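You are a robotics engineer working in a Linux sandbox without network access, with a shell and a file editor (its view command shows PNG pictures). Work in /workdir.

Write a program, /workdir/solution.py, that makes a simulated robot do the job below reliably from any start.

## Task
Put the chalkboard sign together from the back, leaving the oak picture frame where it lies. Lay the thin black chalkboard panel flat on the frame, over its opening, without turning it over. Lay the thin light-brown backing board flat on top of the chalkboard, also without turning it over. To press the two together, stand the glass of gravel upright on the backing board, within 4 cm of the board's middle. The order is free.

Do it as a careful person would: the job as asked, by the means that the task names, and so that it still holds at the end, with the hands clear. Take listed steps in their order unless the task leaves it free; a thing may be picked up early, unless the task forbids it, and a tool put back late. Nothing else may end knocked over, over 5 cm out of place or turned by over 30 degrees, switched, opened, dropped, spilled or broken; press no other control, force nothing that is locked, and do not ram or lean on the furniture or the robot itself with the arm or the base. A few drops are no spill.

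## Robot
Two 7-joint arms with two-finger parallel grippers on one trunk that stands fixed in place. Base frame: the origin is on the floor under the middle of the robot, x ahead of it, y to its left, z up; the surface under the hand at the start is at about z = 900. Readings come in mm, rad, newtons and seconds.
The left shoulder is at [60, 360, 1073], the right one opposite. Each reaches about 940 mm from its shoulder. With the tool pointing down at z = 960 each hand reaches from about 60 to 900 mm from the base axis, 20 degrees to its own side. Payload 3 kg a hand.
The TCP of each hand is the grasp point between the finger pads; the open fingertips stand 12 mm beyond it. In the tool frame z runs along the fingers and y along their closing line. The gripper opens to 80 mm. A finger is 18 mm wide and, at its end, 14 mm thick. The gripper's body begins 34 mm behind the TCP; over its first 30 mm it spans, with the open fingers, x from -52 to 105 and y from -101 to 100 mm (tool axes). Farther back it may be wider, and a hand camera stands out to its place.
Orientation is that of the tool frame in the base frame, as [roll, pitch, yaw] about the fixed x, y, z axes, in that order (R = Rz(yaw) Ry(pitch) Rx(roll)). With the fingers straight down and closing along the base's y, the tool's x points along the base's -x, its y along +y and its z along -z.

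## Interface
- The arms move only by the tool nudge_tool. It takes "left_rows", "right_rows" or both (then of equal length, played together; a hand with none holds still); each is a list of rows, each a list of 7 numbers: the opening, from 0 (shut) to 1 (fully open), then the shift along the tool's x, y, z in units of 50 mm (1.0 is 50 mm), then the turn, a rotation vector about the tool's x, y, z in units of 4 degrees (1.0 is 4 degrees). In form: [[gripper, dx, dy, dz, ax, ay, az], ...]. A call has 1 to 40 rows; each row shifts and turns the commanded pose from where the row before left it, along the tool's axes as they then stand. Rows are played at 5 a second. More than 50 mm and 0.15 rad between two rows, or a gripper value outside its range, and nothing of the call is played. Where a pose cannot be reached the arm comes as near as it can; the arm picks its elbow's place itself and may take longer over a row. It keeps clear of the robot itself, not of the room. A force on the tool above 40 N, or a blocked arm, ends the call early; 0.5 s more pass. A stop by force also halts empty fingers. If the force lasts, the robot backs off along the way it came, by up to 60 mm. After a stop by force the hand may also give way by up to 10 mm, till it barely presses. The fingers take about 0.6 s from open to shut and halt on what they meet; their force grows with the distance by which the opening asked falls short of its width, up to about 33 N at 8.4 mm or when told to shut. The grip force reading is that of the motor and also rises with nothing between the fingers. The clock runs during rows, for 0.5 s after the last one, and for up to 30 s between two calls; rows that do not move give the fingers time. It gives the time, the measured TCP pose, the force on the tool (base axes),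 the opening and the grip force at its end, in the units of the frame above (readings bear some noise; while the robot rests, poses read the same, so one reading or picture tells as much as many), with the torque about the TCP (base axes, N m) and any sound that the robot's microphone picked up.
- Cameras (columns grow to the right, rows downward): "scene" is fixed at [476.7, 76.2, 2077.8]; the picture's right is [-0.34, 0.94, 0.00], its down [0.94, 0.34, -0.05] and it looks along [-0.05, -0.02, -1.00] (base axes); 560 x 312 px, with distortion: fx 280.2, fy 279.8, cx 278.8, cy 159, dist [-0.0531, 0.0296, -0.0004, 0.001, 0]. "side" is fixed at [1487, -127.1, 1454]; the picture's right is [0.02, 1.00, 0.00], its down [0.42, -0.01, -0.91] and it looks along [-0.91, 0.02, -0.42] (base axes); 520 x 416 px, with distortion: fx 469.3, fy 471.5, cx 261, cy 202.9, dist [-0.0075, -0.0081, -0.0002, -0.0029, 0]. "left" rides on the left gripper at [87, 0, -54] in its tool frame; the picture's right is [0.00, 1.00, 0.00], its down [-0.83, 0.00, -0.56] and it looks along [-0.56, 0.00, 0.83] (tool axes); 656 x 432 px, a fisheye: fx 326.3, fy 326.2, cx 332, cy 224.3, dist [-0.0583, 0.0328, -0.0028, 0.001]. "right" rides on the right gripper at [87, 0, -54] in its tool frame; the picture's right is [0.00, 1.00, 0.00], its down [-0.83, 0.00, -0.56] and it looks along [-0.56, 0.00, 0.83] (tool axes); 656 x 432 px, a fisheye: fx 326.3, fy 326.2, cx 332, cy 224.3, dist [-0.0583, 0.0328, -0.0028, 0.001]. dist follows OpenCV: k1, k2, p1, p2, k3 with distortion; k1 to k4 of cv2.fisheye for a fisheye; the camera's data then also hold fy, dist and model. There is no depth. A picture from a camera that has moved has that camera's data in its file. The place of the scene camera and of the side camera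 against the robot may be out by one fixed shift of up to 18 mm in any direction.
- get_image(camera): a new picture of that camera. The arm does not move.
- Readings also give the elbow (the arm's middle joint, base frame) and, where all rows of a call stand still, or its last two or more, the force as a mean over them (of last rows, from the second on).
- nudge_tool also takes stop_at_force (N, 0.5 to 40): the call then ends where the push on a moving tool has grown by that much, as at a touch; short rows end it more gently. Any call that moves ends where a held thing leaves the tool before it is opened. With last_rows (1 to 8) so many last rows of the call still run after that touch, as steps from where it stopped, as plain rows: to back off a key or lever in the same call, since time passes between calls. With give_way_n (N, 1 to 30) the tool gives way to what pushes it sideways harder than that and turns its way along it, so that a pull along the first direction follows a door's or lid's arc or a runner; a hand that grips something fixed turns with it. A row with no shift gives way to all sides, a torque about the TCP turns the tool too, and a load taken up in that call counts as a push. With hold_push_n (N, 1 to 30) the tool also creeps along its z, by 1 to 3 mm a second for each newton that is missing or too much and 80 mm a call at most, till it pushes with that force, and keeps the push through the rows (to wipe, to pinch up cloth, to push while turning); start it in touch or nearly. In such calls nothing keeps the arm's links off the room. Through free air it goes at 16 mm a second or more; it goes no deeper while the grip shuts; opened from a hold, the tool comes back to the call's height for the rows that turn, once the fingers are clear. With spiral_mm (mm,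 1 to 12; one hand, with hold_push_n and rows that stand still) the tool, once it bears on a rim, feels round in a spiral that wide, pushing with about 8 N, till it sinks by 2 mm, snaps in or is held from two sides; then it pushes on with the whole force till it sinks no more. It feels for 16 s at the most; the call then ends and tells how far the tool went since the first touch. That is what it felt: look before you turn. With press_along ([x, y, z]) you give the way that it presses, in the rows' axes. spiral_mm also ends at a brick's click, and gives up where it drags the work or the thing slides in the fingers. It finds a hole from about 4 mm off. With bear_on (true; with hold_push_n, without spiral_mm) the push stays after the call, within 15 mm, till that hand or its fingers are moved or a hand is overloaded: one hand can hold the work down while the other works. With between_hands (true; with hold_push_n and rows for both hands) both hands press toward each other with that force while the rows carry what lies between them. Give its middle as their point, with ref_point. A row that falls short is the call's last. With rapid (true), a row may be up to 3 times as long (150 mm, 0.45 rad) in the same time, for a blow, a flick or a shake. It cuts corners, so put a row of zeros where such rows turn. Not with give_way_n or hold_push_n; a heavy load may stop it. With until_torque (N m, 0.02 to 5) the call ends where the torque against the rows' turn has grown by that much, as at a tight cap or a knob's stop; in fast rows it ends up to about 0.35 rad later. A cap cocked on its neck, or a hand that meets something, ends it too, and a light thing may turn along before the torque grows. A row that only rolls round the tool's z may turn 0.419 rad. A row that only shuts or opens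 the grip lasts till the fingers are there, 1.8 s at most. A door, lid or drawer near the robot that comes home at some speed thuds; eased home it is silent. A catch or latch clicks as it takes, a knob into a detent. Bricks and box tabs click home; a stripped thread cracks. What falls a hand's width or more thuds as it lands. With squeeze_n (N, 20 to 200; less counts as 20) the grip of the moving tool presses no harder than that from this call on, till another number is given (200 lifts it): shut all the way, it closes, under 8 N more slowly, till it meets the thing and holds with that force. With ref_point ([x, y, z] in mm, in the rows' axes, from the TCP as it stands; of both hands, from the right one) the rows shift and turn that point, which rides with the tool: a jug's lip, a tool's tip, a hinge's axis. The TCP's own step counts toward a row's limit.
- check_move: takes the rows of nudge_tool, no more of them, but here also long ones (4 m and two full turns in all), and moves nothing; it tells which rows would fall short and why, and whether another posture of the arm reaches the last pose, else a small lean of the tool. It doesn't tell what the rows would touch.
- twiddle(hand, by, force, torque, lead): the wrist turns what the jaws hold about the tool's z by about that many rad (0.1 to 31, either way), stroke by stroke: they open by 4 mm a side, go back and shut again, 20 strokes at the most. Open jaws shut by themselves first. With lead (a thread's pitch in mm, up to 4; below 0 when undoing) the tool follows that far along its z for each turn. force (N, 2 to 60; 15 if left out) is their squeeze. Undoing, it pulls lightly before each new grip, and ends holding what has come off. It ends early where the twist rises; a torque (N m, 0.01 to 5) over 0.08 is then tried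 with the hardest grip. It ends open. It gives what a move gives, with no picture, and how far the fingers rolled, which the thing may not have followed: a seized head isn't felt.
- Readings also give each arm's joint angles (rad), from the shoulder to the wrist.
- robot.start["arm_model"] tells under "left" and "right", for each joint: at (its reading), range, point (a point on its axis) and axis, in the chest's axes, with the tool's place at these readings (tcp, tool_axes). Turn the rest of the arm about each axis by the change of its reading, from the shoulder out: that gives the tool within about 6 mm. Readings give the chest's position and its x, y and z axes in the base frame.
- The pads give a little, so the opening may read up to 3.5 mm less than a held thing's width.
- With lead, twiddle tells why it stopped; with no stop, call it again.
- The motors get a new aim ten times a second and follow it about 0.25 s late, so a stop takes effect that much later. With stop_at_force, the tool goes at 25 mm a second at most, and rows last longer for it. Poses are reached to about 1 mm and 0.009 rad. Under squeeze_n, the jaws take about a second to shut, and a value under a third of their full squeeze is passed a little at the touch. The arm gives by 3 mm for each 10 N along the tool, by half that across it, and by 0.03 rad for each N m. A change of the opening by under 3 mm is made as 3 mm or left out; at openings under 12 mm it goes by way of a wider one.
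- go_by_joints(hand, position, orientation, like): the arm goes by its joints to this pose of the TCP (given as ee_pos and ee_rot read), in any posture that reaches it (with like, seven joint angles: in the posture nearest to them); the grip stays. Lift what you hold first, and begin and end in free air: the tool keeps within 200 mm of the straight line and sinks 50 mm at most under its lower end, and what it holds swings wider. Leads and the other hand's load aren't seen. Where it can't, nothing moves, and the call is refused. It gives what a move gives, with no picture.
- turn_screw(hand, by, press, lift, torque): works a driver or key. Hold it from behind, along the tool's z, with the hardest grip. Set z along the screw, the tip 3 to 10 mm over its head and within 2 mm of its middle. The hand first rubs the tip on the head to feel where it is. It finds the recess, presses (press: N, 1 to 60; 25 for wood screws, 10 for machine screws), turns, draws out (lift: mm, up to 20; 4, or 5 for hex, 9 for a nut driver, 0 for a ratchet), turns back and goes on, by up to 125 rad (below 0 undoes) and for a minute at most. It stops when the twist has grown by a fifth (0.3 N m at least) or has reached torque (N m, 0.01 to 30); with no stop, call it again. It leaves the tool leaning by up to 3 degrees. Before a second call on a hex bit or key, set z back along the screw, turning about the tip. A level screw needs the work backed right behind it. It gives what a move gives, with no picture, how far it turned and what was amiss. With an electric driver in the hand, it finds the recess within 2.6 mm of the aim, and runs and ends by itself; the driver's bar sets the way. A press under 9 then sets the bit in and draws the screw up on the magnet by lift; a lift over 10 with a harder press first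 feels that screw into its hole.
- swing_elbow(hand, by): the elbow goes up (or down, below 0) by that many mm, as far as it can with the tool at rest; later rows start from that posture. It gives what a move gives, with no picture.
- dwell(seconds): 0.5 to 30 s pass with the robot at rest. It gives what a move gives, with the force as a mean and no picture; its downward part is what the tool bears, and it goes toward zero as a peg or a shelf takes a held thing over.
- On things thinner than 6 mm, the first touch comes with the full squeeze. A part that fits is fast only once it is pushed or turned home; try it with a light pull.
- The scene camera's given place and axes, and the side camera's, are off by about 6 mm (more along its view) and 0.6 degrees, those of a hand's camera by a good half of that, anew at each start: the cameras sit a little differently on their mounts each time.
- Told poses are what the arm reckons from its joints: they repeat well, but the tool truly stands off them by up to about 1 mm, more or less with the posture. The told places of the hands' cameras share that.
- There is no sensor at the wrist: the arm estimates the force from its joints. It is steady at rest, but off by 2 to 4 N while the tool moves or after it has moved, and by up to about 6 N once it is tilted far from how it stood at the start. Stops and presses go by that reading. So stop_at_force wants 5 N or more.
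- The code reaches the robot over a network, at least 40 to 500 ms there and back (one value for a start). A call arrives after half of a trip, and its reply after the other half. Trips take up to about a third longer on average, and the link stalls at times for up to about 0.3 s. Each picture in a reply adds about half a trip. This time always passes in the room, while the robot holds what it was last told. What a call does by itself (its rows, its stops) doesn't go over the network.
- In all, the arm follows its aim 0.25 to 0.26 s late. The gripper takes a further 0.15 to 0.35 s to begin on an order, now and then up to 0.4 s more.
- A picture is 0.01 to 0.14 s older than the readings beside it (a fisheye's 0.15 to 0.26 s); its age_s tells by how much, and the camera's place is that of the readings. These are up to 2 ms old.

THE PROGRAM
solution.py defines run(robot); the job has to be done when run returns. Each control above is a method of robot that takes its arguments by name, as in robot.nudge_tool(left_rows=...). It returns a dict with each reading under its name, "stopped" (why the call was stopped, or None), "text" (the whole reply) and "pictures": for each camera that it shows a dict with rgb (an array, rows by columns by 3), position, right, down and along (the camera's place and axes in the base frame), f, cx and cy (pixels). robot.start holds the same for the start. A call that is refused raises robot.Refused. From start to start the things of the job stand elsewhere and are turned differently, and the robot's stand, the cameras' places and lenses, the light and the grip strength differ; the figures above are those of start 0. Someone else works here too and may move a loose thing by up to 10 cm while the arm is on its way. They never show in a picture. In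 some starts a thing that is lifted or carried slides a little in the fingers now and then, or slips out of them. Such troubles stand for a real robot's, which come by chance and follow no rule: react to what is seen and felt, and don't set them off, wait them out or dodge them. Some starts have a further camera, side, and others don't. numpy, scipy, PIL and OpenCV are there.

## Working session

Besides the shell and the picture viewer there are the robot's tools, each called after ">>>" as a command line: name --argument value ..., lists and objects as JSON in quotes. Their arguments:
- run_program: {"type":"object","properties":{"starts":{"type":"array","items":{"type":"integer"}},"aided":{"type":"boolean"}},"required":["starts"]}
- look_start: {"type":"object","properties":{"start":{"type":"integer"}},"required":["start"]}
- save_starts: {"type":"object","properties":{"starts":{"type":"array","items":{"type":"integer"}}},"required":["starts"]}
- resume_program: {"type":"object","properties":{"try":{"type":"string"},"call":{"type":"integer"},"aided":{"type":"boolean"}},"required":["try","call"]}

Start 0 reads:
time: 0.0
left_ee_pos: [543.7, 102.0, 1204.8]
left_ee_rot: [3.14, -0.002, 3.14]
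left_contact_force: [0.0, 0.0, 0.0]
left_ft_torque: [0.0, 0.0, 0.0]
left_gripper_width: 80.1
left_finger_force: 0.0
left_joint angles: [0.384, -0.045, 0.103, 1.777, 0.005, 1.412, 0.485]
left_elbow: [120.1, 326.8, 1392.0]
right_ee_pos: [512.8, -328.9, 1147.5]
right_ee_rot: [-3.142, 0.0, -3.142]
right_contact_force: [0.0, 0.0, 0.0]
right_ft_torque: [0.0, 0.0, 0.0]
right_gripper_width: 80.1
right_finger_force: 0.0
right_joint angles: [-0.012, -0.332, 0.072, 2.225, 0.024, 1.248, 0.047]
right_elbow: [34.9, -354.0, 1398.9]
chest position: [-0.1, -0.1, 1072.9]
chest axes: [[1.0, 0.0, 0.0], [0.0, 1.0, 0.0], [0.0, 0.0, 1.0]]
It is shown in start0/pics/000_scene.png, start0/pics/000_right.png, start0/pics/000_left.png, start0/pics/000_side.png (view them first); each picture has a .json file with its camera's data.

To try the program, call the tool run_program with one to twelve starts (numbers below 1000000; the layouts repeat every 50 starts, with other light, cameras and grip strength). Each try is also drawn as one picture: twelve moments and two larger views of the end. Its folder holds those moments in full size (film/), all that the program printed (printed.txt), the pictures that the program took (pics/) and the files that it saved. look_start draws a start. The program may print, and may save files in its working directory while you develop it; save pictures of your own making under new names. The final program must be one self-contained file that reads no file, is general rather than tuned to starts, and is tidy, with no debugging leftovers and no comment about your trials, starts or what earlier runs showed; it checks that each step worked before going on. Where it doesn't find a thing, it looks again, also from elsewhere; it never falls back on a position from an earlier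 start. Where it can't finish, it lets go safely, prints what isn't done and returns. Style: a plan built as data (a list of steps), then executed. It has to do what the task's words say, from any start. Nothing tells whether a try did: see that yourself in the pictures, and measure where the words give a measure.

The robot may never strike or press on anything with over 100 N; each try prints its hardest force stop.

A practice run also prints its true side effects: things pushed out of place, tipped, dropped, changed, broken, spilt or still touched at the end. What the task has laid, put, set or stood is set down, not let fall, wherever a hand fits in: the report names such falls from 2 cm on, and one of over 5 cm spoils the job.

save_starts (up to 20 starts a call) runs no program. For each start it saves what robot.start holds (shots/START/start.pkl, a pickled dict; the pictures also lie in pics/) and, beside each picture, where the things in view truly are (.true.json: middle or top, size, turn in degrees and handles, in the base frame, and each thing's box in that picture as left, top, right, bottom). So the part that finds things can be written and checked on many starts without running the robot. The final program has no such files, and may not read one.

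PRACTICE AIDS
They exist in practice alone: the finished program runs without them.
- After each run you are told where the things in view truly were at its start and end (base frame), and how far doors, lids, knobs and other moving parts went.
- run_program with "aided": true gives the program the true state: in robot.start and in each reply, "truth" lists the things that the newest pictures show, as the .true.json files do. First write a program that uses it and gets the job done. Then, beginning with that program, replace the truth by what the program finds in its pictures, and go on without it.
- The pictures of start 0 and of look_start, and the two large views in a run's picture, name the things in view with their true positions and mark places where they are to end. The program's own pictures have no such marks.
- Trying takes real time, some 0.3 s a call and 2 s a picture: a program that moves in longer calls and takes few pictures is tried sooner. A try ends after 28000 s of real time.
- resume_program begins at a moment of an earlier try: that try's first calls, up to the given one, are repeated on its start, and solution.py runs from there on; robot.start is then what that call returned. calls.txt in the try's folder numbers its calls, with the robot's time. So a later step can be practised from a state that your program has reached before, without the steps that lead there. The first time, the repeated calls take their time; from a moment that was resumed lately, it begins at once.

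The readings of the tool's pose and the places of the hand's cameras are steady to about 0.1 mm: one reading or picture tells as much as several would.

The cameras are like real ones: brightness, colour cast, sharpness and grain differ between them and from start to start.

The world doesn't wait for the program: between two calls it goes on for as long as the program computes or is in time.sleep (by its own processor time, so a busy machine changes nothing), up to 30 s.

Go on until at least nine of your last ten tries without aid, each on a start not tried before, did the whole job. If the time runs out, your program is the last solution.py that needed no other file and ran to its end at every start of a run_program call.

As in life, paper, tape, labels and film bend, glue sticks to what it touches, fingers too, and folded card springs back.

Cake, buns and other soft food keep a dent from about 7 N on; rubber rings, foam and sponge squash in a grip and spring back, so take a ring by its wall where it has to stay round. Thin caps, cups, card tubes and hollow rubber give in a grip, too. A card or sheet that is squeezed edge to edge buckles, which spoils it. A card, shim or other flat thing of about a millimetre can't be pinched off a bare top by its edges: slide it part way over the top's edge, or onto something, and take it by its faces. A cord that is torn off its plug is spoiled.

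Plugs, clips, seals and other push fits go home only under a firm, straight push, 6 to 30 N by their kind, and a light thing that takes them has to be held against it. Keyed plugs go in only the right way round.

```bash
cd /workdir; ls -laR . | head -50; cat start0/pics/*.json; nproc; free -g; python3 -V
```

```text
.:
total 16
drwxr-xr-x  4 agent agent 4096 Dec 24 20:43 .
drwxr-xr-x 22 root  root  4096 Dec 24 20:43 ..
drwxr-xr-x  2 agent agent 4096 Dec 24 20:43 pics
drwxr-xr-x  3 agent agent 4096 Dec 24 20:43 start0

./pics:
total 8
drwxr-xr-x 2 agent agent 4096 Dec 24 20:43 .
drwxr-xr-x 4 agent agent 4096 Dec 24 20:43 ..

./start0:
total 12
drwxr-xr-x 3 agent agent 4096 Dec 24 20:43 .
drwxr-xr-x 4 agent agent 4096 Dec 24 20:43 ..
drwxr-xr-x 2 agent agent 4096 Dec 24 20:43 pics

./start0/pics:
total 1332
drwxr-xr-x 2 agent agent   4096 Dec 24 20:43 .
drwxr-xr-x 3 agent agent   4096 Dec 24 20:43 ..
-rw-r--r-- 1 agent agent    267 Jan  1  1970 000_left.json
-rw-r--r-- 1 agent agent 406643 Jan  1  1970 000_left.png
-rw-r--r-- 1 agent agent    271 Jan  1  1970 000_right.json
-rw-r--r-- 1 agent agent 357981 Jan  1  1970 000_right.png
-rw-r--r-- 1 agent agent    272 Jan  1  1970 000_scene.json
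-rw-r--r-- 1 agent agent 266137 Jan  1  1970 000_scene.png
-rw-r--r-- 1 agent agent    278 Jan  1  1970 000_side.json
-rw-r--r-- 1 agent agent 299992 Jan  1  1970 000_side.png
{"position": [458.0, 102.0, 1260.1], "right": [0.0012, 1.0, -0.0], "down": [0.8283, -0.001, 0.5603], "along": [0.5603, -0.0007, -0.8283], "f": 326.3, "cx": 332.0, "cy": 224.3, "fy": 326.2, "dist": [-0.0583, 0.0328, -0.0028, 0.001], "model": "fisheye", "age_s": 0.177}{"position": [425.2, -329.4, 1200.6], "right": [-0.0009, 1.0, -0.0005], "down": [0.8275, 0.0011, 0.5615], "along": [0.5615, 0.0001, -0.8275], "f": 326.3, "cx": 332.0, "cy": 224.3, "fy": 326.2, "dist": [-0.0583, 0.0328, -0.0028, 0.001], "model": "fisheye", "age_s": 0.215}{"position": [476.7, 76.2, 2077.8], "right": [-0.3434, 0.9392, 0.0], "down": [0.9378, 0.3428, -0.0543], "along": [-0.051, -0.0186, -0.9985], "f": 280.2, "cx": 278.8, "cy": 159.0, "fy": 279.8, "dist": [-0.0531, 0.0296, -0.0004, 0.001, 0], "model": "radial", "age_s": 0.112}{"position": [1487.0, -127.1, 1454.0], "right": [0.0221, 0.9998, 0.0], "down": [0.4193, -0.0093, -0.9078], "along": [-0.9076, 0.0201, -0.4194], "f": 469.3, "cx": 261.0, "cy": 202.9, "fy": 471.5, "dist": [-0.0075, -0.0081, -0.0002, -0.0029, 0], "model": "radial", "age_s": 0.092}2
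               total        used        free      shared  buff/cache   available
Mem:               3           0           3           0           0           3
Swap:              0           0           0
Python 3.13.15
```

View /workdir/start0/pics/000_scene.png

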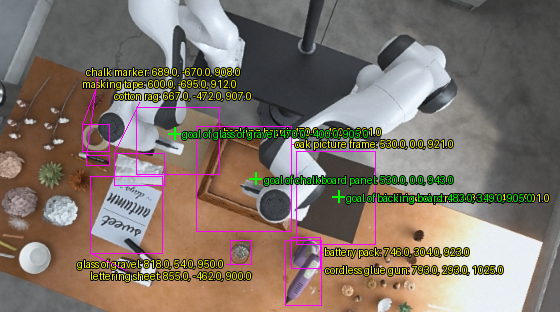

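View /workdir/start0/pics/000_right.png

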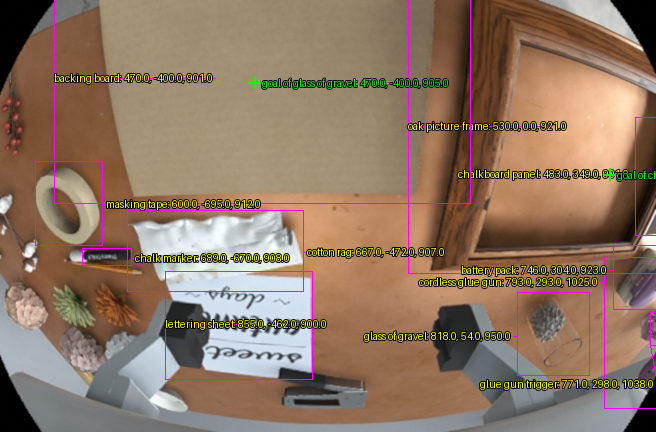

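View /workdir/start0/pics/000_left.png

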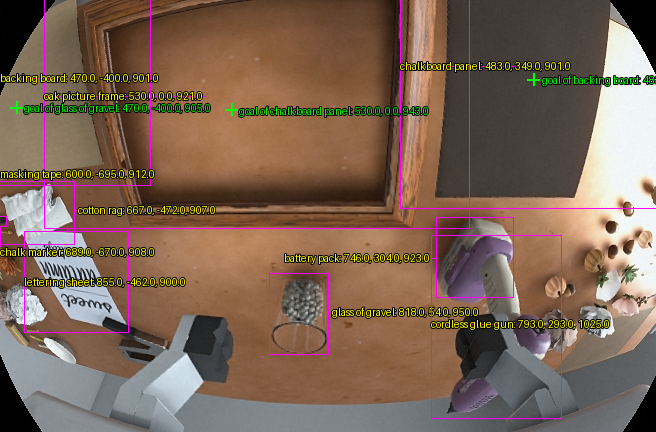

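View /workdir/start0/pics/000_side.png

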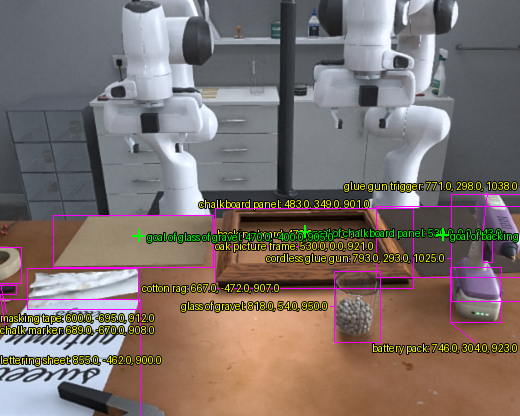

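>>> save_starts --starts '[0,1,2,3,4,5,6,7,8,9,10,11,12,13,14,15,16,17,18,19]'

```text
shots/0: start.pkl, pics/000_scene.true.json, pics/000_right.true.json, pics/000_left.true.json, pics/000_side.true.json
shots/1: start.pkl, pics/000_scene.true.json, pics/000_right.true.json, pics/000_left.true.json, pics/000_side.true.json
shots/2: start.pkl, pics/000_scene.true.json, pics/000_right.true.json, pics/000_left.true.json, pics/000_side.true.json
shots/3: start.pkl, pics/000_scene.true.json, pics/000_right.true.json, pics/000_left.true.json, pics/000_side.true.json
shots/4: start.pkl, pics/000_scene.true.json, pics/000_right.true.json, pics/000_left.true.json, pics/000_side.true.json
shots/5: start.pkl, pics/000_scene.true.json, pics/000_right.true.json, pics/000_left.true.json, pics/000_side.true.json
shots/6: start.pkl, pics/000_scene.true.json, pics/000_right.true.json, pics/000_left.true.json, pics/000_side.true.json
shots/7: start.pkl, pics/000_scene.true.json, pics/000_right.true.json, pics/000_left.true.json, pics/000_side.true.json
shots/8: start.pkl, pics/000_scene.true.json, pics/000_right.true.json, pics/000_left.true.json, pics/000_side.true.json
shots/9: start.pkl, pics/000_scene.true.json, pics/000_right.true.json, pics/000_left.true.json, pics/000_side.true.json
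shots/10: start.pkl, pics/000_scene.true.json, pics/000_right.true.json, pics/000_left.true.json, pics/000_side.true.json
shots/11: start.pkl, pics/000_scene.true.json, pics/000_right.true.json, pics/000_left.true.json, pics/000_side.true.json
shots/12: start.pkl, pics/000_scene.true.json, pics/000_right.true.json, pics/000_left.true.json, pics/000_side.true.json
shots/13: start.pkl, pics/000_scene.true.json, pics/000_right.true.json, pics/000_left.true.json, pics/000_side.true.json
shots/14: start.pkl, pics/000_scene.true.json, pics/000_right.true.json, pics/000_left.true.json, pics/000_side.true.json
shots/15: start.pkl, pics/000_scene.true.json, pics/000_right.true.json, pics/000_left.true.json, pics/000_side.true.json
shots/16: start.pkl, pics/000_scene.true.json, pics/000_right.true.json, pics/000_left.true.json, pics/000_side.true.json
shots/17: start.pkl, pics/000_scene.true.json, pics/000_right.true.json, pics/000_left.true.json, pics/000_side.true.json
shots/18: start.pkl, pics/000_scene.true.json, pics/000_right.true.json, pics/000_left.true.json, pics/000_side.true.json
shots/19: start.pkl, pics/000_scene.true.json, pics/000_right.true.json, pics/000_left.true.json, pics/000_side.true.json
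```

```bash
cd /workdir; cat shots/0/pics/000_scene.true.json; echo; ls shots/0/pics; python3 -c "
import pickle
s=pickle.load(open('shots/0/start.pkl','rb'))
for k,v in s.items():
    if k=='pictures':
        for c,p in v.items(): print(c,{a:(b.shape if a=='rgb' else b) for a,b in p.items()})
    else: print(k,':',v)
"
```

```text
{"time_s": 0.0, "things": [{"name": "chalkboard panel", "centre": [483.0, 349.0, 901.0], "size": [249.0, 334.0, 2.0], "yaw": -88.0, "tilt": 0, "foot_top_z": [900.0, 902.0], "box": [296, 151, 375, 244]}, {"name": "oak picture frame", "centre": [530.0, 0.0, 921.0], "size": [319.0, 404.0, 42.0], "yaw": 0.0, "tilt": 0, "foot_top_z": [900.0, 942.0], "box": [196, 126, 291, 231]}, {"name": "backing board", "centre": [470.0, -400.0, 901.0], "size": [249.0, 334.0, 2.0], "yaw": -180.0, "tilt": 0, "foot_top_z": [900.0, 902.0], "box": [136, 107, 219, 174]}, {"name": "glass of gravel", "centre": [818.0, 54.0, 950.0], "size": [75.0, 73.0, 100.0], "yaw": 143.0, "tilt": 0, "foot_top_z": [900.0, 1000.0], "box": [230, 240, 251, 264]}, {"name": "cotton rag", "centre": [667.0, -472.0, 907.0], "corners": [[744.0, -560.0, 901.0], [693.0, -358.0, 901.0], [615.0, -382.0, 900.0], [632.0, -588.0, 909.0]], "top_z": 925.0, "own_corners": [[623.0, -385.0, 907.0], [632.0, -588.0, 909.0], [744.0, -560.0, 901.0], [693.0, -358.0, 901.0]], "lies_open": 0.44, "box": [114, 153, 164, 185]}, {"name": "cordless glue gun", "centre": [793.0, 293.0, 1025.0], "size": [218.0, 81.0, 182.0], "yaw": -14.0, "tilt": 180, "foot_top_z": [934.0, 1116.0], "box": [285, 240, 321, 305]}, {"name": "glue gun trigger", "centre": [771.0, 298.0, 1038.0], "handles": [[776.0, 297.0, 1033.0]], "moves": "slides", "axis": [-0.97, 0.24, 0.0], "now": -0.0, "shut_open": [0.0, 14.0]}, {"name": "battery pack",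 "centre": [746.0, 304.0, 923.0], "size": [120.0, 72.0, 46.0], "yaw": -14.0, "tilt": 180, "foot_top_z": [900.0, 946.0], "box": [291, 237, 320, 268]}, {"name": "lettering sheet", "centre": [855.0, -462.0, 900.0], "corners": [[998.0, -359.0, 900.0], [719.0, -349.0, 900.0], [712.0, -565.0, 900.0], [991.0, -574.0, 900.0]], "top_z": 900.0, "own_corners": [[719.0, -349.0, 900.0], [712.0, -565.0, 900.0], [991.0, -574.0, 900.0], [998.0, -359.0, 900.0]], "lies_open": 1.0, "box": [90, 176, 162, 253]}, {"name": "masking tape", "centre": [600.0, -695.0, 912.0], "size": [112.0, 112.0, 25.0], "yaw": -70.0, "tilt": 0, "foot_top_z": [900.0, 925.0], "box": [82, 124, 109, 151]}, {"name": "chalk marker", "centre": [689.0, -670.0, 908.0], "size": [15.0, 15.0, 121.0], "yaw": 2.0, "tilt": 89, "foot_top_z": [898.0, 919.0], "box": [86, 155, 109, 165]}]}
000_left.json
000_left.png
000_left.true.json
000_right.json
000_right.png
000_right.true.json
000_scene.json
000_scene.png
000_scene.true.json
000_side.json
000_side.png
000_side.true.json
stopped : None
text : time: 0.0
left_ee_pos: [543.7, 102.0, 1204.8]
left_ee_rot: [3.14, -0.002, 3.14]
left_contact_force: [0.0, 0.0, 0.0]
left_ft_torque: [0.0, 0.0, 0.0]
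left_gripper_width: 80.1
left_finger_force: 0.0
left_joint angles: [0.384, -0.045, 0.103, 1.777, 0.005, 1.412, 0.485]
left_elbow: [120.1, 326.8, 1392.0]
right_ee_pos: [512.8, -328.9, 1147.5]
right_ee_rot: [-3.142, 0.0, -3.142]
right_contact_force: [0.0, 0.0, 0.0]
right_ft_torque: [0.0, 0.0, 0.0]
right_gripper_width: 80.1
right_finger_force: 0.0
right_joint angles: [-0.012, -0.332, 0.072, 2.225, 0.024, 1.248, 0.047]
right_elbow: [34.9, -354.0, 1398.9]
chest position: [-0.1, -0.1, 1072.9]
chest axes: [[1.0, 0.0, 0.0], [0.0, 1.0, 0.0], [0.0, 0.0, 1.0]]
time : 0.0
left_ee_pos : [543.7, 102.0, 1204.8]
left_ee_rot : [3.14, -0.002, 3.14]
left_contact_force : [0.0, 0.0, 0.0]
left_ft_torque : [0.0, 0.0, 0.0]
left_gripper_width : 80.1
left_finger_force : 0.0
left_joint angles : [0.384, -0.045, 0.103, 1.777, 0.005, 1.412, 0.485]
left_elbow : [120.1, 326.8, 1392.0]
right_ee_pos : [512.8, -328.9, 1147.5]
right_ee_rot : [-3.142, 0.0, -3.142]
right_contact_force : [0.0, 0.0, 0.0]
right_ft_torque : [0.0, 0.0, 0.0]
right_gripper_width : 80.1
right_finger_force : 0.0
right_joint angles : [-0.012, -0.332, 0.072, 2.225, 0.024, 1.248, 0.047]
right_elbow : [34.9, -354.0, 1398.9]
chest position : [-0.1, -0.1, 1072.9]
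chest axes : [[1.0, 0.0, 0.0], [0.0, 1.0, 0.0], [0.0, 0.0, 1.0]]
scene {'position': array([ 476.7,   76.2, 2077.8]), 'right': array([-0.3434,  0.9392,  0.    ]), 'down': array([ 0.9378,  0.3428, -0.0543]), 'along': array([-0.051 , -0.0186, -0.9985]), 'f': 280.2, 'cx': 278.8, 'cy': 159.0, 'fy': 279.8, 'dist': array([-0.0531,  0.0296, -0.0004,  0.001 ,  0.    ]), 'model': 'radial', 'age_s': 0.112, 'rgb': (312, 560, 3)}
right {'position': array([ 425.2, -329.4, 1200.6]), 'right': array([-9.e-04,  1.e+00, -5.e-04]), 'down': array([0.8275, 0.0011, 0.5615]), 'along': array([ 5.615e-01,  1.000e-04, -8.275e-01]), 'f': 326.3, 'cx': 332.0, 'cy': 224.3, 'fy': 326.2, 'dist': array([-0.0583,  0.0328, -0.0028,  0.001 ]), 'model': 'fisheye', 'age_s': 0.215, 'rgb': (432, 656, 3)}
left {'position': array([ 458. ,  102. , 1260.1]), 'right': array([ 0.0012,  1.    , -0.    ]), 'down': array([ 0.8283, -0.001 ,  0.5603]), 'along': array([ 5.603e-01, -7.000e-04, -8.283e-01]), 'f': 326.3, 'cx': 332.0, 'cy': 224.3, 'fy': 326.2, 'dist': array([-0.0583,  0.0328, -0.0028,  0.001 ]), 'model': 'fisheye', 'age_s': 0.177, 'rgb': (432, 656, 3)}
side {'position': array([1487. , -127.1, 1454. ]), 'right': array([0.0221, 0.9998, 0.    ]), 'down': array([ 0.4193, -0.0093, -0.9078]), 'along': array([-0.9076,  0.0201, -0.4194]), 'f': 469.3, 'cx': 261.0, 'cy': 202.9, 'fy': 471.5, 'dist': array([-0.0075, -0.0081, -0.0002, -0.0029,  0.    ]), 'model': 'radial', 'age_s': 0.092, 'rgb': (416, 520, 3)}
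arm_model : {'left': {'at': [0.3845, -0.04468, 0.10297, 1.77692, 0.00471, 1.41127, 0.48503], 'range': [[-2.86234, 2.86234], [-1.72788, 1.72788], [-2.86234, 2.86234], [0.10472, 3.03687], [-2.86234, 2.86234], [-0.57596, 3.12414], [-3.64774, 2.07694]], 'point': [[60.0, 360.0, 0.0], [60.0, 360.0, 0.0], [46.9, 365.3, 315.7], [119.7, 326.7, 319.3], [466.3, 142.8, 339.0], [466.3, 142.8, 339.0], [543.8, 101.8, 231.8]], 'axis': [[0.0, 0.0, -1.0], [0.3752, 0.927, 0.0], [0.0414, -0.0168, -0.999], [0.4684, 0.8835, 0.0046], [-0.8723, 0.4617, 0.1609], [0.4677, 0.8839, 0.0], [0.002, -0.001, 1.0]], 'slides': [False, False, False, False, False, False, False], 'tcp': [543.6, 101.9, 131.8], 'tool_axes': [[-1.0, 0.0016, 0.002], [0.0016, 1.0, 0.001], [-0.002, 0.001, -1.0]]}, 'right': {'at': [-0.01187, -0.33126, 0.07086, 2.22529, 0.02496, 1.24739, 0.04712], 'range': [[-2.86234, 2.86234], [-1.72788, 1.72788], [-2.86234, 2.86234], [0.10472, 3.03687], [-2.86234, 2.86234], [-0.57596, 3.12414], [-3.64774, 2.07694]], 'point': [[60.0, -360.0, 0.0], [60.0, -360.0, 0.0], [-42.7, -358.8, 298.8], [35.1, -353.9, 325.6], [424.9, -333.3, 281.5], [424.9, -333.3, 281.5], [512.7, -329.1, 174.5]], 'axis': [[0.0, 0.0, 1.0], [0.0118, 0.9999, 0.0], [-0.3252, 0.0039, 0.9457], [-0.0552, 0.9982, -0.023], [0.9469, 0.045, -0.3183], [-0.0473, 0.9989, 0.0006], [-0.0006, 0.0006, -1.0]], 'slides': [False, False, False, False, False, False, False], 'tcp': [512.7, -329.0, 74.5], 'tool_axes': [[-1.0, -0.0002, 0.0006], [-0.0002, 1.0, 0.0006], [-0.0006, 0.0006, -1.0]]}}
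```

>>> save_starts --starts '[20,21,22,23,24,25,26,27,28,29]'

```text
shots/20: start.pkl, pics/000_scene.true.json, pics/000_right.true.json, pics/000_left.true.json, pics/000_side.true.json
shots/21: start.pkl, pics/000_scene.true.json, pics/000_right.true.json, pics/000_left.true.json, pics/000_side.true.json
shots/22: start.pkl, pics/000_scene.true.json, pics/000_right.true.json, pics/000_left.true.json, pics/000_side.true.json
shots/23: start.pkl, pics/000_scene.true.json, pics/000_right.true.json, pics/000_left.true.json, pics/000_side.true.json
shots/24: start.pkl, pics/000_scene.true.json, pics/000_right.true.json, pics/000_left.true.json, pics/000_side.true.json
shots/25: start.pkl, pics/000_scene.true.json, pics/000_right.true.json, pics/000_left.true.json, pics/000_side.true.json
shots/26: start.pkl, pics/000_scene.true.json, pics/000_right.true.json, pics/000_left.true.json, pics/000_side.true.json
shots/27: start.pkl, pics/000_scene.true.json, pics/000_right.true.json, pics/000_left.true.json, pics/000_side.true.json
shots/28: start.pkl, pics/000_scene.true.json, pics/000_right.true.json, pics/000_left.true.json, pics/000_side.true.json
shots/29: start.pkl, pics/000_scene.true.json, pics/000_right.true.json, pics/000_left.true.json, pics/000_side.true.json
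```

```bash
cd /workdir; cat > summ.py <<'E'
import pickle,json,glob,sys,os
for i in sorted(int(d) for d in os.listdir('shots')):
    s=pickle.load(open(f'shots/{i}/start.pkl','rb'))
    T={}
    for f in glob.glob(f'shots/{i}/pics/*.true.json'):
        for t in json.load(open(f))['things']: T[t['name']]=t
    print(i,list(s['pictures']),s['left_ee_pos'],s['right_ee_pos'],s['chest position'],s['chest axes'][0])
    for n,t in T.items():
        if n in('chalkboard panel','oak picture frame','backing board','glass of gravel'):
            print('    ',n,t['centre'],t['size'],t['yaw'],t['tilt'],t['foot_top_z'])
    print('     others',[(n,[int(x) for x in t['centre']]) for n,t in T.items() if n not in('chalkboard panel','oak picture frame','backing board','glass of gravel','glue gun trigger','battery pack')])
E
python3 summ.py
```

```text
0 ['scene', 'right', 'left', 'side'] [543.7, 102.0, 1204.8] [512.8, -328.9, 1147.5] [-0.1, -0.1, 1072.9] [1.0, 0.0, 0.0]
     chalkboard panel [483.0, 349.0, 901.0] [249.0, 334.0, 2.0] -88.0 0 [900.0, 902.0]
     oak picture frame [530.0, 0.0, 921.0] [319.0, 404.0, 42.0] 0.0 0 [900.0, 942.0]
     backing board [470.0, -400.0, 901.0] [249.0, 334.0, 2.0] -180.0 0 [900.0, 902.0]
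     glass of gravel [818.0, 54.0, 950.0] [75.0, 73.0, 100.0] 143.0 0 [900.0, 1000.0]
     others [('cotton rag', [667, -472, 907]), ('cordless glue gun', [793, 293, 1025]), ('lettering sheet', [855, -462, 900]), ('masking tape', [600, -695, 912]), ('chalk marker', [689, -670, 908])]
1 ['scene', 'right', 'left', 'side'] [477.6, 85.5, 1209.5] [462.5, -374.7, 1128.2] [-0.0, 0.0, 1073.0] [1.0, 0.0, 0.0]
     chalkboard panel [441.0, 397.0, 901.0] [249.0, 334.0, 2.0] -7.0 0 [900.0, 902.0]
     oak picture frame [452.0, -21.0, 921.0] [319.0, 404.0, 42.0] -3.0 0 [900.0, 942.0]
     backing board [420.0, -400.0, 901.0] [249.0, 334.0, 2.0] -180.0 0 [900.0, 902.0]
     glass of gravel [907.0, -74.0, 950.0] [75.0, 73.0, 100.0] -109.0 0 [900.0, 1000.0]
     others [('cotton rag', [617, -472, 907]), ('glue gun switch', [704, 329, 1088]), ('cordless glue gun', [743, 293, 1025]), ('masking tape', [550, -695, 912]), ('chalk marker', [639, -670, 908]), ('lettering sheet', [805, -462, 900]), ('pencil', [665, -685, 904]), ('berry sprig', [392, -751, 912]), ('marker cap', [643, -723, 909])]
2 ['scene', 'right', 'left', 'side'] [616.6, 327.7, 1107.6] [507.8, -194.7, 1166.8] [0.0, 0.1, 1073.0] [1.0, -0.0002, 0.0]
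     chalkboard panel [470.0, 460.0, 901.0] [249.0, 334.0, 2.0] 0.0 0 [900.0, 902.0]
     oak picture frame [530.0, 50.0, 921.0] [319.0, 404.0, 42.0] 0.0 0 [900.0, 942.0]
     backing board [470.0, -350.0, 901.0] [249.0, 334.0, 2.0] 180.0 0 [900.0, 902.0]
     glass of gravel [880.0, 205.0, 950.0] [75.0, 73.0, 100.0] -108.0 0 [900.0, 1000.0]
     others [('cordless glue gun', [793, 342, 1025]), ('small foam pumpkin', [770, 650, 922]), ('cotton rag', [667, -422, 907]), ('acorn', [756, 705, 911])]
3 ['scene', 'right', 'left', 'side'] [670.3, 147.3, 1147.8] [499.8, -280.2, 1164.4] [0.1, 0.0, 1073.1] [1.0, -0.0002, 0.0]
     chalkboard panel [470.0, 410.0, 901.0] [249.0, 334.0, 2.0] 0.0 0 [900.0, 902.0]
     oak picture frame [530.0, 0.0, 921.0] [319.0, 404.0, 42.0] 0.0 0 [900.0, 942.0]
     backing board [470.0, -400.0, 901.0] [249.0, 334.0, 2.0] 180.0 0 [900.0, 902.0]
     glass of gravel [861.0, 16.0, 950.0] [75.0, 73.0, 100.0] -26.0 0 [900.0, 1000.0]
     others [('cordless glue gun', [793, 292, 1025]), ('cotton rag', [667, -472, 907])]
4 ['scene', 'right', 'left', 'side'] [623.5, 109.1, 1134.3] [554.3, -328.6, 1117.5] [0.1, 0.1, 1072.9] [1.0, 0.0, 0.0]
     chalkboard panel [370.0, 410.0, 901.0] [249.0, 334.0, 2.0] 0.0 0 [900.0, 902.0]
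     oak picture frame [410.0, 2.0, 921.0] [319.0, 404.0, 42.0] 0.0 0 [900.0, 942.0]
     backing board [370.0, -400.0, 901.0] [249.0, 334.0, 2.0] -180.0 0 [900.0, 902.0]
     glass of gravel [721.0, 81.0, 950.0] [75.0, 73.0, 100.0] 149.0 0 [900.0, 1000.0]
     others [('cordless glue gun', [693, 293, 1025]), ('glue gun switch', [654, 329, 1088]), ('cotton rag', [567, -472, 907]), ('lettering sheet', [755, -462, 900]), ('staple gun lever', [882, -346, 911]), ('chalk marker', [589, -670, 908]), ('masking tape', [500, -695, 912]), ('pencil', [615, -685, 904]), ('silk dahlia', [694, -690, 921]), ('marker cap', [593, -723, 909])]
5 ['scene', 'right', 'left', 'side'] [333.9, 35.4, 1156.5] [455.1, -336.9, 1138.0] [0.0, 0.0, 1073.1] [1.0, -0.0002, 0.0]
     chalkboard panel [370.0, 410.0, 901.0] [249.0, 334.0, 2.0] 0.0 0 [900.0, 902.0]
     oak picture frame [390.0, 26.0, 921.0] [319.0, 404.0, 42.0] -176.0 0 [900.0, 942.0]
     backing board [370.0, -400.0, 901.0] [249.0, 334.0, 2.0] 180.0 0 [900.0, 902.0]
     glass of gravel [785.0, -124.0, 950.0] [75.0, 73.0, 100.0] 139.0 0 [900.0, 1000.0]
     others [('cotton rag', [567, -472, 907]), ('lettering sheet', [755, -462, 900]), ('chalk marker', [589, -670, 908]), ('masking tape', [500, -695, 912]), ('cordless glue gun', [693, 292, 1025])]
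6 ['scene', 'right', 'left', 'side'] [513.8, 99.3, 1144.0] [463.3, -311.4, 1133.9] [0.0, -0.1, 1073.0] [1.0, 0.0, 0.0]
     chalkboard panel [391.0, 434.0, 901.0] [249.0, 334.0, 2.0] 86.0 0 [900.0, 902.0]
     oak picture frame [430.0, 0.0, 921.0] [319.0, 404.0, 42.0] 0.0 0 [900.0, 942.0]
     backing board [370.0, -400.0, 901.0] [249.0, 334.0, 2.0] -180.0 0 [900.0, 902.0]
     glass of gravel [622.0, -273.0, 950.0] [75.0, 73.0, 100.0] -157.0 0 [900.0, 1000.0]
     others [('cordless glue gun', [693, 293, 1025]), ('cotton rag', [567, -472, 907]), ('lettering sheet', [755, -462, 900]), ('chalk marker', [589, -670, 908]), ('masking tape', [500, -695, 912])]
7 ['scene', 'right', 'left', 'side'] [553.3, 139.8, 1138.8] [515.4, -384.1, 1113.8] [0.0, -0.0, 1073.0] [1.0, 0.0, 0.0]
     chalkboard panel [520.0, 410.0, 901.0] [249.0, 334.0, 2.0] 0.0 0 [900.0, 902.0]
     oak picture frame [562.0, -17.0, 921.0] [319.0, 404.0, 42.0] 0.0 0 [900.0, 942.0]
     backing board [520.0, -400.0, 901.0] [249.0, 334.0, 2.0] -180.0 0 [900.0, 902.0]
     glass of gravel [920.0, -217.0, 950.0] [75.0, 73.0, 100.0] 26.0 0 [900.0, 1000.0]
     others [('cotton rag', [717, -472, 907]), ('cordless glue gun', [843, 293, 1025]), ('glue gun switch', [804, 329, 1088]), ('masking tape', [650, -695, 912]), ('chalk marker', [739, -670, 908]), ('berry sprig', [492, -751, 912]), ('pencil', [765, -685, 904])]
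8 ['scene', 'right', 'left', 'side'] [632.4, 230.3, 1155.1] [552.7, -376.4, 1151.8] [0.1, -0.1, 1073.0] [1.0, 0.0, 0.0]
     chalkboard panel [434.0, 365.0, 901.0] [249.0, 334.0, 2.0] 93.0 0 [900.0, 902.0]
     oak picture frame [444.0, -8.0, 921.0] [319.0, 404.0, 42.0] -3.0 0 [900.0, 942.0]
     backing board [420.0, -400.0, 901.0] [249.0, 334.0, 2.0] -180.0 0 [900.0, 902.0]
     glass of gravel [736.0, 134.0, 950.0] [75.0, 73.0, 100.0] -104.0 0 [900.0, 1000.0]
     others [('cordless glue gun', [743, 293, 1025]), ('cotton rag', [617, -472, 907]), ('lettering sheet', [805, -462, 900]), ('chalk marker', [639, -670, 908]), ('masking tape', [550, -695, 912]), ('small foam pumpkin', [780, 522, 921]), ('pencil', [665, -685, 904]), ('marker cap', [643, -723, 909]), ('silk dahlia', [744, -690, 921]), ('staple gun lever', [932, -346, 911])]
9 ['scene', 'right', 'left', 'side'] [631.2, 183.3, 1127.9] [560.6, -280.1, 1214.6] [0.0, 0.0, 1073.0] [1.0, -0.0002, 0.0]
     chalkboard panel [470.0, 410.0, 901.0] [249.0, 334.0, 2.0] 0.0 0 [900.0, 902.0]
     oak picture frame [530.0, 0.0, 921.0] [319.0, 404.0, 42.0] 0.0 0 [900.0, 942.0]
     backing board [470.0, -400.0, 901.0] [249.0, 334.0, 2.0] 180.0 0 [900.0, 902.0]
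     glass of gravel [865.0, -12.0, 950.0] [75.0, 73.0, 100.0] 128.0 0 [900.0, 1000.0]
     others [('cordless glue gun', [793, 292, 1025]), ('cotton rag', [667, -472, 907]), ('small foam pumpkin', [830, 522, 921])]
10 ['scene', 'right', 'left', 'side'] [631.7, 209.7, 1162.6] [533.3, -363.0, 1214.9] [0.1, -0.0, 1072.9] [1.0, 0.0, 0.0]
     chalkboard panel [420.0, 447.0, 901.0] [249.0, 334.0, 2.0] -180.0 0 [900.0, 902.0]
     oak picture frame [480.0, 0.0, 921.0] [319.0, 404.0, 42.0] 0.0 0 [900.0, 942.0]
     backing board [420.0, -400.0, 901.0] [249.0, 334.0, 2.0] -180.0 0 [900.0, 902.0]
     glass of gravel [857.0, 17.0, 950.0] [75.0, 73.0, 100.0] 87.0 0 [900.0, 1000.0]
     others [('cordless glue gun', [743, 293, 1025]), ('cotton rag', [617, -472, 907]), ('small foam pumpkin', [780, 522, 921]), ('lettering sheet', [805, -462, 900]), ('chalk marker', [639, -670, 908]), ('masking tape', [550, -695, 912])]
11 ['scene', 'right', 'left', 'side'] [592.3, 91.8, 1190.6] [517.5, -373.1, 1175.5] [-0.0, 0.0, 1072.9] [1.0, 0.0, 0.0]
     chalkboard panel [472.0, 400.0, 901.0] [249.0, 334.0, 2.0] 1.0 0 [900.0, 902.0]
     oak picture frame [480.0, 0.0, 921.0] [319.0, 404.0, 42.0] 0.0 0 [900.0, 942.0]
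     backing board [420.0, -400.0, 901.0] [249.0, 334.0, 2.0] -180.0 0 [900.0, 902.0]
     glass of gravel [903.0, -19.0, 950.0] [75.0, 73.0, 100.0] 82.0 0 [900.0, 1000.0]
     others [('cordless glue gun', [743, 293, 1025]), ('cotton rag', [617, -472, 907]), ('lettering sheet', [805, -462, 900]), ('chalk marker', [639, -670, 908]), ('masking tape', [550, -695, 912]), ('pencil', [665, -685, 904])]
12 ['scene', 'right', 'left', 'side'] [547.6, 126.2, 1161.9] [537.9, -336.0, 1179.4] [-0.2, -0.1, 1072.9] [1.0, 0.0, 0.0]
     chalkboard panel [420.0, 410.0, 901.0] [249.0, 334.0, 2.0] 0.0 0 [900.0, 902.0]
     oak picture frame [480.0, 0.0, 921.0] [319.0, 404.0, 42.0] 0.0 0 [900.0, 942.0]
     backing board [420.0, -400.0, 901.0] [249.0, 334.0, 2.0] -180.0 0 [900.0, 902.0]
     glass of gravel [727.0, -105.0, 950.0] [75.0, 73.0, 100.0] -167.0 0 [900.0, 1000.0]
     others [('cordless glue gun', [743, 293, 1025]), ('cotton rag', [617, -472, 907]), ('lettering sheet', [805, -462, 900]), ('chalk marker', [639, -670, 908]), ('masking tape', [550, -695, 912])]
13 ['scene', 'right', 'left', 'side'] [517.1, 139.9, 1140.7] [567.0, -379.4, 1166.9] [-0.2, 0.0, 1073.0] [1.0, 0.0, 0.0]
     chalkboard panel [420.0, 410.0, 901.0] [249.0, 334.0, 2.0] 0.0 0 [900.0, 902.0]
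     oak picture frame [466.0, 0.0, 921.0] [319.0, 404.0, 42.0] 2.0 0 [900.0, 942.0]
     backing board [420.0, -400.0, 901.0] [249.0, 334.0, 2.0] -180.0 0 [900.0, 902.0]
     glass of gravel [929.0, -68.0, 950.0] [75.0, 73.0, 100.0] -89.0 0 [900.0, 1000.0]
     others [('cordless glue gun', [743, 293, 1025]), ('cotton rag', [617, -472, 907]), ('lettering sheet', [805, -462, 900]), ('chalk marker', [639, -670, 908]), ('masking tape', [550, -695, 912]), ('pencil', [665, -685, 904]), ('silk dahlia', [744, -690, 921]), ('marker cap', [643, -723, 909]), ('staple gun lever', [932, -346, 911])]
14 ['scene', 'right', 'left', 'side'] [546.9, 110.2, 1169.3] [427.4, -371.3, 1157.2] [-0.1, 0.1, 1073.1] [1.0, -0.0002, 0.0]
     chalkboard panel [410.0, 362.0, 901.0] [249.0, 334.0, 2.0] 2.0 0 [900.0, 902.0]
     oak picture frame [430.0, -50.0, 921.0] [319.0, 404.0, 42.0] 0.0 0 [900.0, 942.0]
     backing board [370.0, -450.0, 901.0] [249.0, 334.0, 2.0] 180.0 0 [900.0, 902.0]
     glass of gravel [859.0, -31.0, 950.0] [75.0, 73.0, 100.0] -60.0 0 [900.0, 1000.0]
     others [('cordless glue gun', [693, 242, 1025]), ('cotton rag', [567, -522, 907]), ('lettering sheet', [755, -512, 900])]
15 ['scene', 'right', 'left', 'side'] [551.6, 241.4, 1188.0] [644.2, -250.1, 1130.5] [-0.0, -0.2, 1073.0] [1.0, -0.0002, 0.0]
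     chalkboard panel [408.0, 535.0, 901.0] [249.0, 334.0, 2.0] 2.0 0 [900.0, 902.0]
     oak picture frame [578.0, 55.0, 921.0] [319.0, 404.0, 42.0] 86.0 0 [900.0, 942.0]
     backing board [420.0, -350.0, 901.0] [249.0, 334.0, 2.0] 180.0 0 [900.0, 902.0]
     glass of gravel [889.0, 110.0, 950.0] [75.0, 73.0, 100.0] -171.0 0 [900.0, 1000.0]
     others [('glue gun switch', [704, 379, 1088]), ('cordless glue gun', [743, 342, 1025]), ('cotton rag', [617, -422, 907]), ('lettering sheet', [805, -412, 900]), ('staple gun lever', [932, -296, 911]), ('chalk marker', [639, -620, 908]), ('staple gun', [1004, -288, 911])]
16 ['scene', 'right', 'left', 'side'] [573.1, 204.8, 1136.5] [550.8, -375.3, 1123.3] [0.0, 0.0, 1073.0] [1.0, 0.0, 0.0]
     chalkboard panel [505.0, 422.0, 901.0] [249.0, 334.0, 2.0] -179.0 0 [900.0, 902.0]
     oak picture frame [534.0, -22.0, 921.0] [319.0, 404.0, 42.0] -73.0 0 [900.0, 942.0]
     backing board [470.0, -400.0, 901.0] [249.0, 334.0, 2.0] -180.0 0 [900.0, 902.0]
     glass of gravel [877.0, 7.0, 950.0] [75.0, 73.0, 100.0] -96.0 0 [900.0, 1000.0]
     others [('cordless glue gun', [793, 293, 1025]), ('cotton rag', [667, -472, 907]), ('chalk marker', [689, -670, 908]), ('masking tape', [600, -695, 912]), ('lettering sheet', [855, -462, 900]), ('pencil', [715, -685, 904]), ('marker cap', [693, -723, 909]), ('berry sprig', [442, -751, 912]), ('silk dahlia', [794, -690, 921])]
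17 ['scene', 'right', 'left', 'side'] [483.6, 37.4, 1182.1] [451.1, -286.5, 1173.8] [0.0, 0.0, 1073.0] [1.0, 0.0, 0.0]
     chalkboard panel [486.0, 423.0, 901.0] [249.0, 334.0, 2.0] 2.0 0 [900.0, 902.0]
     oak picture frame [530.0, -50.0, 921.0] [319.0, 404.0, 42.0] 0.0 0 [900.0, 942.0]
     backing board [470.0, -450.0, 901.0] [249.0, 334.0, 2.0] -180.0 0 [900.0, 902.0]
     glass of gravel [872.0, -177.0, 950.0] [75.0, 73.0, 100.0] 118.0 0 [900.0, 1000.0]
     others [('cordless glue gun', [793, 243, 1025]), ('cotton rag', [667, -522, 907])]
18 ['scene', 'right', 'left', 'side'] [531.4, 178.8, 1118.7] [593.9, -295.5, 1213.0] [-0.2, -0.1, 1073.0] [1.0, 0.0, 0.0]
     chalkboard panel [376.0, 431.0, 901.0] [249.0, 334.0, 2.0] 6.0 0 [900.0, 902.0]
     oak picture frame [430.0, 0.0, 921.0] [319.0, 404.0, 42.0] 0.0 0 [900.0, 942.0]
     backing board [370.0, -400.0, 901.0] [249.0, 334.0, 2.0] -180.0 0 [900.0, 902.0]
     glass of gravel [743.0, 56.0, 950.0] [75.0, 73.0, 100.0] 71.0 0 [900.0, 1000.0]
     others [('cordless glue gun', [693, 293, 1025]), ('cotton rag', [567, -472, 907]), ('lettering sheet', [755, -462, 900]), ('staple gun lever', [882, -346, 911]), ('small foam pumpkin', [730, 522, 921])]
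19 ['scene', 'right', 'left', 'side'] [334.2, 33.0, 1129.3] [481.4, -345.9, 1154.2] [0.1, 0.0, 1073.0] [1.0, 0.0, 0.0]
     chalkboard panel [470.0, 360.0, 901.0] [249.0, 334.0, 2.0] 0.0 0 [900.0, 902.0]
     oak picture frame [530.0, -50.0, 921.0] [319.0, 404.0, 42.0] 0.0 0 [900.0, 942.0]
     backing board [470.0, -450.0, 901.0] [249.0, 334.0, 2.0] -180.0 0 [900.0, 902.0]
     glass of gravel [822.0, -300.0, 950.0] [75.0, 73.0, 100.0] -95.0 0 [900.0, 1000.0]
     others [('cotton rag', [667, -522, 907])]
20 ['scene', 'right', 'left', 'side'] [618.6, 65.3, 1207.9] [557.9, -372.9, 1146.2] [0.0, -0.1, 1073.1] [1.0, 0.0, 0.0]
     chalkboard panel [459.0, 370.0, 901.0] [249.0, 334.0, 2.0] 172.0 0 [900.0, 902.0]
     oak picture frame [626.0, 5.0, 921.0] [319.0, 404.0, 42.0] 90.0 0 [900.0, 942.0]
     backing board [420.0, -400.0, 901.0] [249.0, 334.0, 2.0] -180.0 0 [900.0, 902.0]
     glass of gravel [924.0, -164.0, 950.0] [75.0, 73.0, 100.0] 23.0 0 [900.0, 1000.0]
     others [('cotton rag', [617, -472, 907]), ('glue gun switch', [704, 329, 1088]), ('cordless glue gun', [743, 293, 1025]), ('lettering sheet', [805, -462, 900]), ('chalk marker', [639, -670, 908]), ('masking tape', [550, -695, 912]), ('pencil', [665, -685, 904]), ('marker cap', [643, -723, 909]), ('silk dahlia', [744, -690, 921]), ('staple gun lever', [932, -346, 911])]
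21 ['scene', 'right', 'left', 'side'] [619.0, 212.1, 1173.3] [501.6, -256.0, 1211.1] [-0.0, 0.0, 1073.0] [1.0, -0.0002, 0.0]
     chalkboard panel [353.0, 486.0, 901.0] [249.0, 334.0, 2.0] 179.0 0 [900.0, 902.0]
     oak picture frame [425.0, 75.0, 921.0] [319.0, 404.0, 42.0] 88.0 0 [900.0, 942.0]
     backing board [370.0, -350.0, 901.0] [249.0, 334.0, 2.0] 180.0 0 [900.0, 902.0]
     glass of gravel [908.0, 22.0, 950.0] [75.0, 73.0, 100.0] -5.0 0 [900.0, 1000.0]
     others [('cordless glue gun', [693, 342, 1025]), ('cotton rag', [567, -422, 907]), ('lettering sheet', [755, -412, 900])]
22 ['scene', 'right', 'left', 'side'] [544.6, 205.5, 1161.0] [549.1, -355.8, 1173.8] [-0.0, 0.1, 1073.1] [1.0, 0.0, 0.0]
     chalkboard panel [420.0, 410.0, 901.0] [249.0, 334.0, 2.0] 0.0 0 [900.0, 902.0]
     oak picture frame [480.0, 0.0, 921.0] [319.0, 404.0, 42.0] 0.0 0 [900.0, 942.0]
     backing board [420.0, -400.0, 901.0] [249.0, 334.0, 2.0] -180.0 0 [900.0, 902.0]
     glass of gravel [762.0, 106.0, 950.0] [75.0, 73.0, 100.0] 117.0 0 [900.0, 1000.0]
     others [('glue gun switch', [704, 329, 1088]), ('cordless glue gun', [743, 293, 1025]), ('cotton rag', [617, -472, 907]), ('lettering sheet', [805, -462, 900]), ('chalk marker', [639, -670, 908]), ('masking tape', [550, -695, 912]), ('pencil', [665, -685, 904])]
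23 ['scene', 'right', 'left', 'side'] [484.7, -11.0, 1121.3] [398.6, -463.0, 1156.7] [-0.1, -0.1, 1073.0] [1.0, 0.0, 0.0]
     chalkboard panel [389.0, 396.0, 901.0] [249.0, 334.0, 2.0] -178.0 0 [900.0, 902.0]
     oak picture frame [416.0, -63.0, 921.0] [319.0, 404.0, 42.0] -83.0 0 [900.0, 942.0]
     backing board [355.0, -466.0, 901.0] [249.0, 334.0, 2.0] 2.0 0 [900.0, 902.0]
     glass of gravel [591.0, -330.0, 950.0] [75.0, 73.0, 100.0] 48.0 0 [900.0, 1000.0]
     others [('cotton rag', [567, -522, 907]), ('cordless glue gun', [693, 243, 1025]), ('glue gun switch', [654, 279, 1088]), ('masking tape', [500, -745, 912]), ('chalk marker', [589, -720, 908]), ('berry sprig', [342, -801, 912]), ('pencil', [615, -735, 904]), ('marker cap', [593, -773, 909]), ('lettering sheet', [755, -512, 900])]
24 ['scene', 'right', 'left', 'side'] [518.6, 91.4, 1186.4] [385.4, -363.9, 1156.3] [-0.1, 0.0, 1073.0] [1.0, -0.0002, 0.0]
     chalkboard panel [370.0, 360.0, 901.0] [249.0, 334.0, 2.0] 0.0 0 [900.0, 902.0]
     oak picture frame [430.0, -50.0, 921.0] [319.0, 404.0, 42.0] 0.0 0 [900.0, 942.0]
     backing board [376.0, -462.0, 901.0] [249.0, 334.0, 2.0] 1.0 0 [900.0, 902.0]
     glass of gravel [847.0, -91.0, 950.0] [75.0, 73.0, 100.0] 128.0 0 [900.0, 1000.0]
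     others [('cordless glue gun', [693, 242, 1025]), ('cotton rag', [567, -522, 907])]
25 ['scene', 'right', 'left', 'side'] [545.1, 166.6, 1136.9] [508.8, -283.9, 1139.9] [0.1, -0.2, 1073.0] [1.0, -0.0002, 0.0]
     chalkboard panel [534.0, 416.0, 901.0] [249.0, 334.0, 2.0] -170.0 0 [900.0, 902.0]
     oak picture frame [580.0, 0.0, 921.0] [319.0, 404.0, 42.0] 0.0 0 [900.0, 942.0]
     backing board [520.0, -400.0, 901.0] [249.0, 334.0, 2.0] 180.0 0 [900.0, 902.0]
     glass of gravel [832.0, 9.0, 950.0] [75.0, 73.0, 100.0] 32.0 0 [900.0, 1000.0]
     others [('cordless glue gun', [843, 292, 1025]), ('cotton rag', [717, -472, 907])]
26 ['scene', 'right', 'left', 'side'] [648.8, 141.1, 1133.7] [518.7, -256.1, 1112.9] [-0.1, -0.1, 1073.0] [1.0, -0.0002, 0.0]
     chalkboard panel [400.0, 446.0, 901.0] [249.0, 334.0, 2.0] -7.0 0 [900.0, 902.0]
     oak picture frame [582.0, 28.0, 921.0] [319.0, 404.0, 42.0] -85.0 0 [900.0, 942.0]
     backing board [370.0, -350.0, 901.0] [249.0, 334.0, 2.0] 180.0 0 [900.0, 902.0]
     glass of gravel [902.0, -33.0, 950.0] [75.0, 73.0, 100.0] 52.0 0 [900.0, 1000.0]
     others [('cordless glue gun', [693, 342, 1025]), ('cotton rag', [567, -422, 907]), ('lettering sheet', [755, -412, 900]), ('chalk marker', [589, -620, 908]), ('staple gun lever', [882, -296, 911]), ('masking tape', [500, -645, 912]), ('pencil', [615, -636, 904])]
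27 ['scene', 'right', 'left', 'side'] [535.9, 136.3, 1178.0] [538.0, -330.5, 1143.3] [0.1, 0.0, 1073.0] [1.0, 0.0, 0.0]
     chalkboard panel [370.0, 460.0, 901.0] [249.0, 334.0, 2.0] 0.0 0 [900.0, 902.0]
     oak picture frame [430.0, 50.0, 921.0] [319.0, 404.0, 42.0] 0.0 0 [900.0, 942.0]
     backing board [370.0, -350.0, 901.0] [249.0, 334.0, 2.0] -180.0 0 [900.0, 902.0]
     glass of gravel [888.0, 60.0, 950.0] [75.0, 73.0, 100.0] -108.0 0 [900.0, 1000.0]
     others [('cotton rag', [567, -422, 907]), ('cordless glue gun', [693, 343, 1025]), ('glue gun switch', [654, 379, 1088]), ('lettering sheet', [755, -412, 900]), ('chalk marker', [589, -620, 908]), ('masking tape', [500, -645, 912]), ('pencil', [615, -635, 904]), ('silk dahlia', [694, -640, 921]), ('staple gun lever', [882, -296, 911]), ('marker cap', [593, -673, 909])]
28 ['scene', 'right', 'left', 'side'] [633.1, 100.2, 1146.4] [483.8, -318.5, 1131.0] [-0.1, 0.1, 1072.9] [1.0, -0.0002, 0.0]
     chalkboard panel [420.0, 410.0, 901.0] [249.0, 334.0, 2.0] 0.0 0 [900.0, 902.0]
     oak picture frame [480.0, 0.0, 921.0] [319.0, 404.0, 42.0] 0.0 0 [900.0, 942.0]
     backing board [420.0, -400.0, 901.0] [249.0, 334.0, 2.0] 180.0 0 [900.0, 902.0]
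     glass of gravel [789.0, -276.0, 950.0] [75.0, 73.0, 100.0] -100.0 0 [900.0, 1000.0]
     others [('cordless glue gun', [743, 292, 1025]), ('cotton rag', [617, -472, 907]), ('lettering sheet', [805, -462, 900]), ('chalk marker', [639, -670, 908]), ('masking tape', [550, -695, 912])]
29 ['scene', 'right', 'left', 'side'] [536.5, 101.0, 1178.8] [465.1, -377.6, 1192.1] [0.0, -0.0, 1073.2] [1.0, -0.0002, 0.0]
     chalkboard panel [420.0, 410.0, 901.0] [249.0, 334.0, 2.0] 0.0 0 [900.0, 902.0]
     oak picture frame [631.0, -13.0, 921.0] [319.0, 404.0, 42.0] -177.0 0 [900.0, 942.0]
     backing board [420.0, -400.0, 901.0] [249.0, 334.0, 2.0] 180.0 0 [900.0, 902.0]
     glass of gravel [899.0, -178.0, 950.0] [75.0, 73.0, 100.0] -19.0 0 [900.0, 1000.0]
     others [('cordless glue gun', [743, 292, 1025]), ('cotton rag', [617, -472, 907]), ('masking tape', [550, -695, 912]), ('chalk marker', [639, -670, 908])]
```

```bash
cd /workdir; mkdir -p v; cat > mont.py <<'E'
import cv2,numpy as np,sys
def mont(files,cols,out,scale=1):
    ims=[cv2.imread(f) for f in files]
    h=max(i.shape[0] for i in ims);w=max(i.shape[1] for i in ims)
    rows=(len(ims)+cols-1)//cols
    M=np.zeros((rows*h,cols*w,3),np.uint8)
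    for k,i in enumerate(ims):
        cv2.putText(i,files[k][-32:],(2,12),0,0.4,(0,255,255),1)
        M[k//cols*h:k//cols*h+i.shape[0],k%cols*w:k%cols*w+i.shape[1]]=i
    if scale!=1: M=cv2.resize(M,None,fx=scale,fy=scale,interpolation=cv2.INTER_CUBIC if scale>1 else cv2.INTER_AREA)
    cv2.imwrite(out,M)
if __name__=='__main__':
    mont(sys.argv[4:],int(sys.argv[2]),sys.argv[1],float(sys.argv[3]))
E
python3 mont.py v/a.png 3 1 shots/{0,1,2,4,5,6,8,15,16,20,23,26}/pics/000_scene.png;python3 mont.py v/b.png 2 1.4 shots/0/pics/000_{scene,side,left,right}.png
```

```text
(no output)
```

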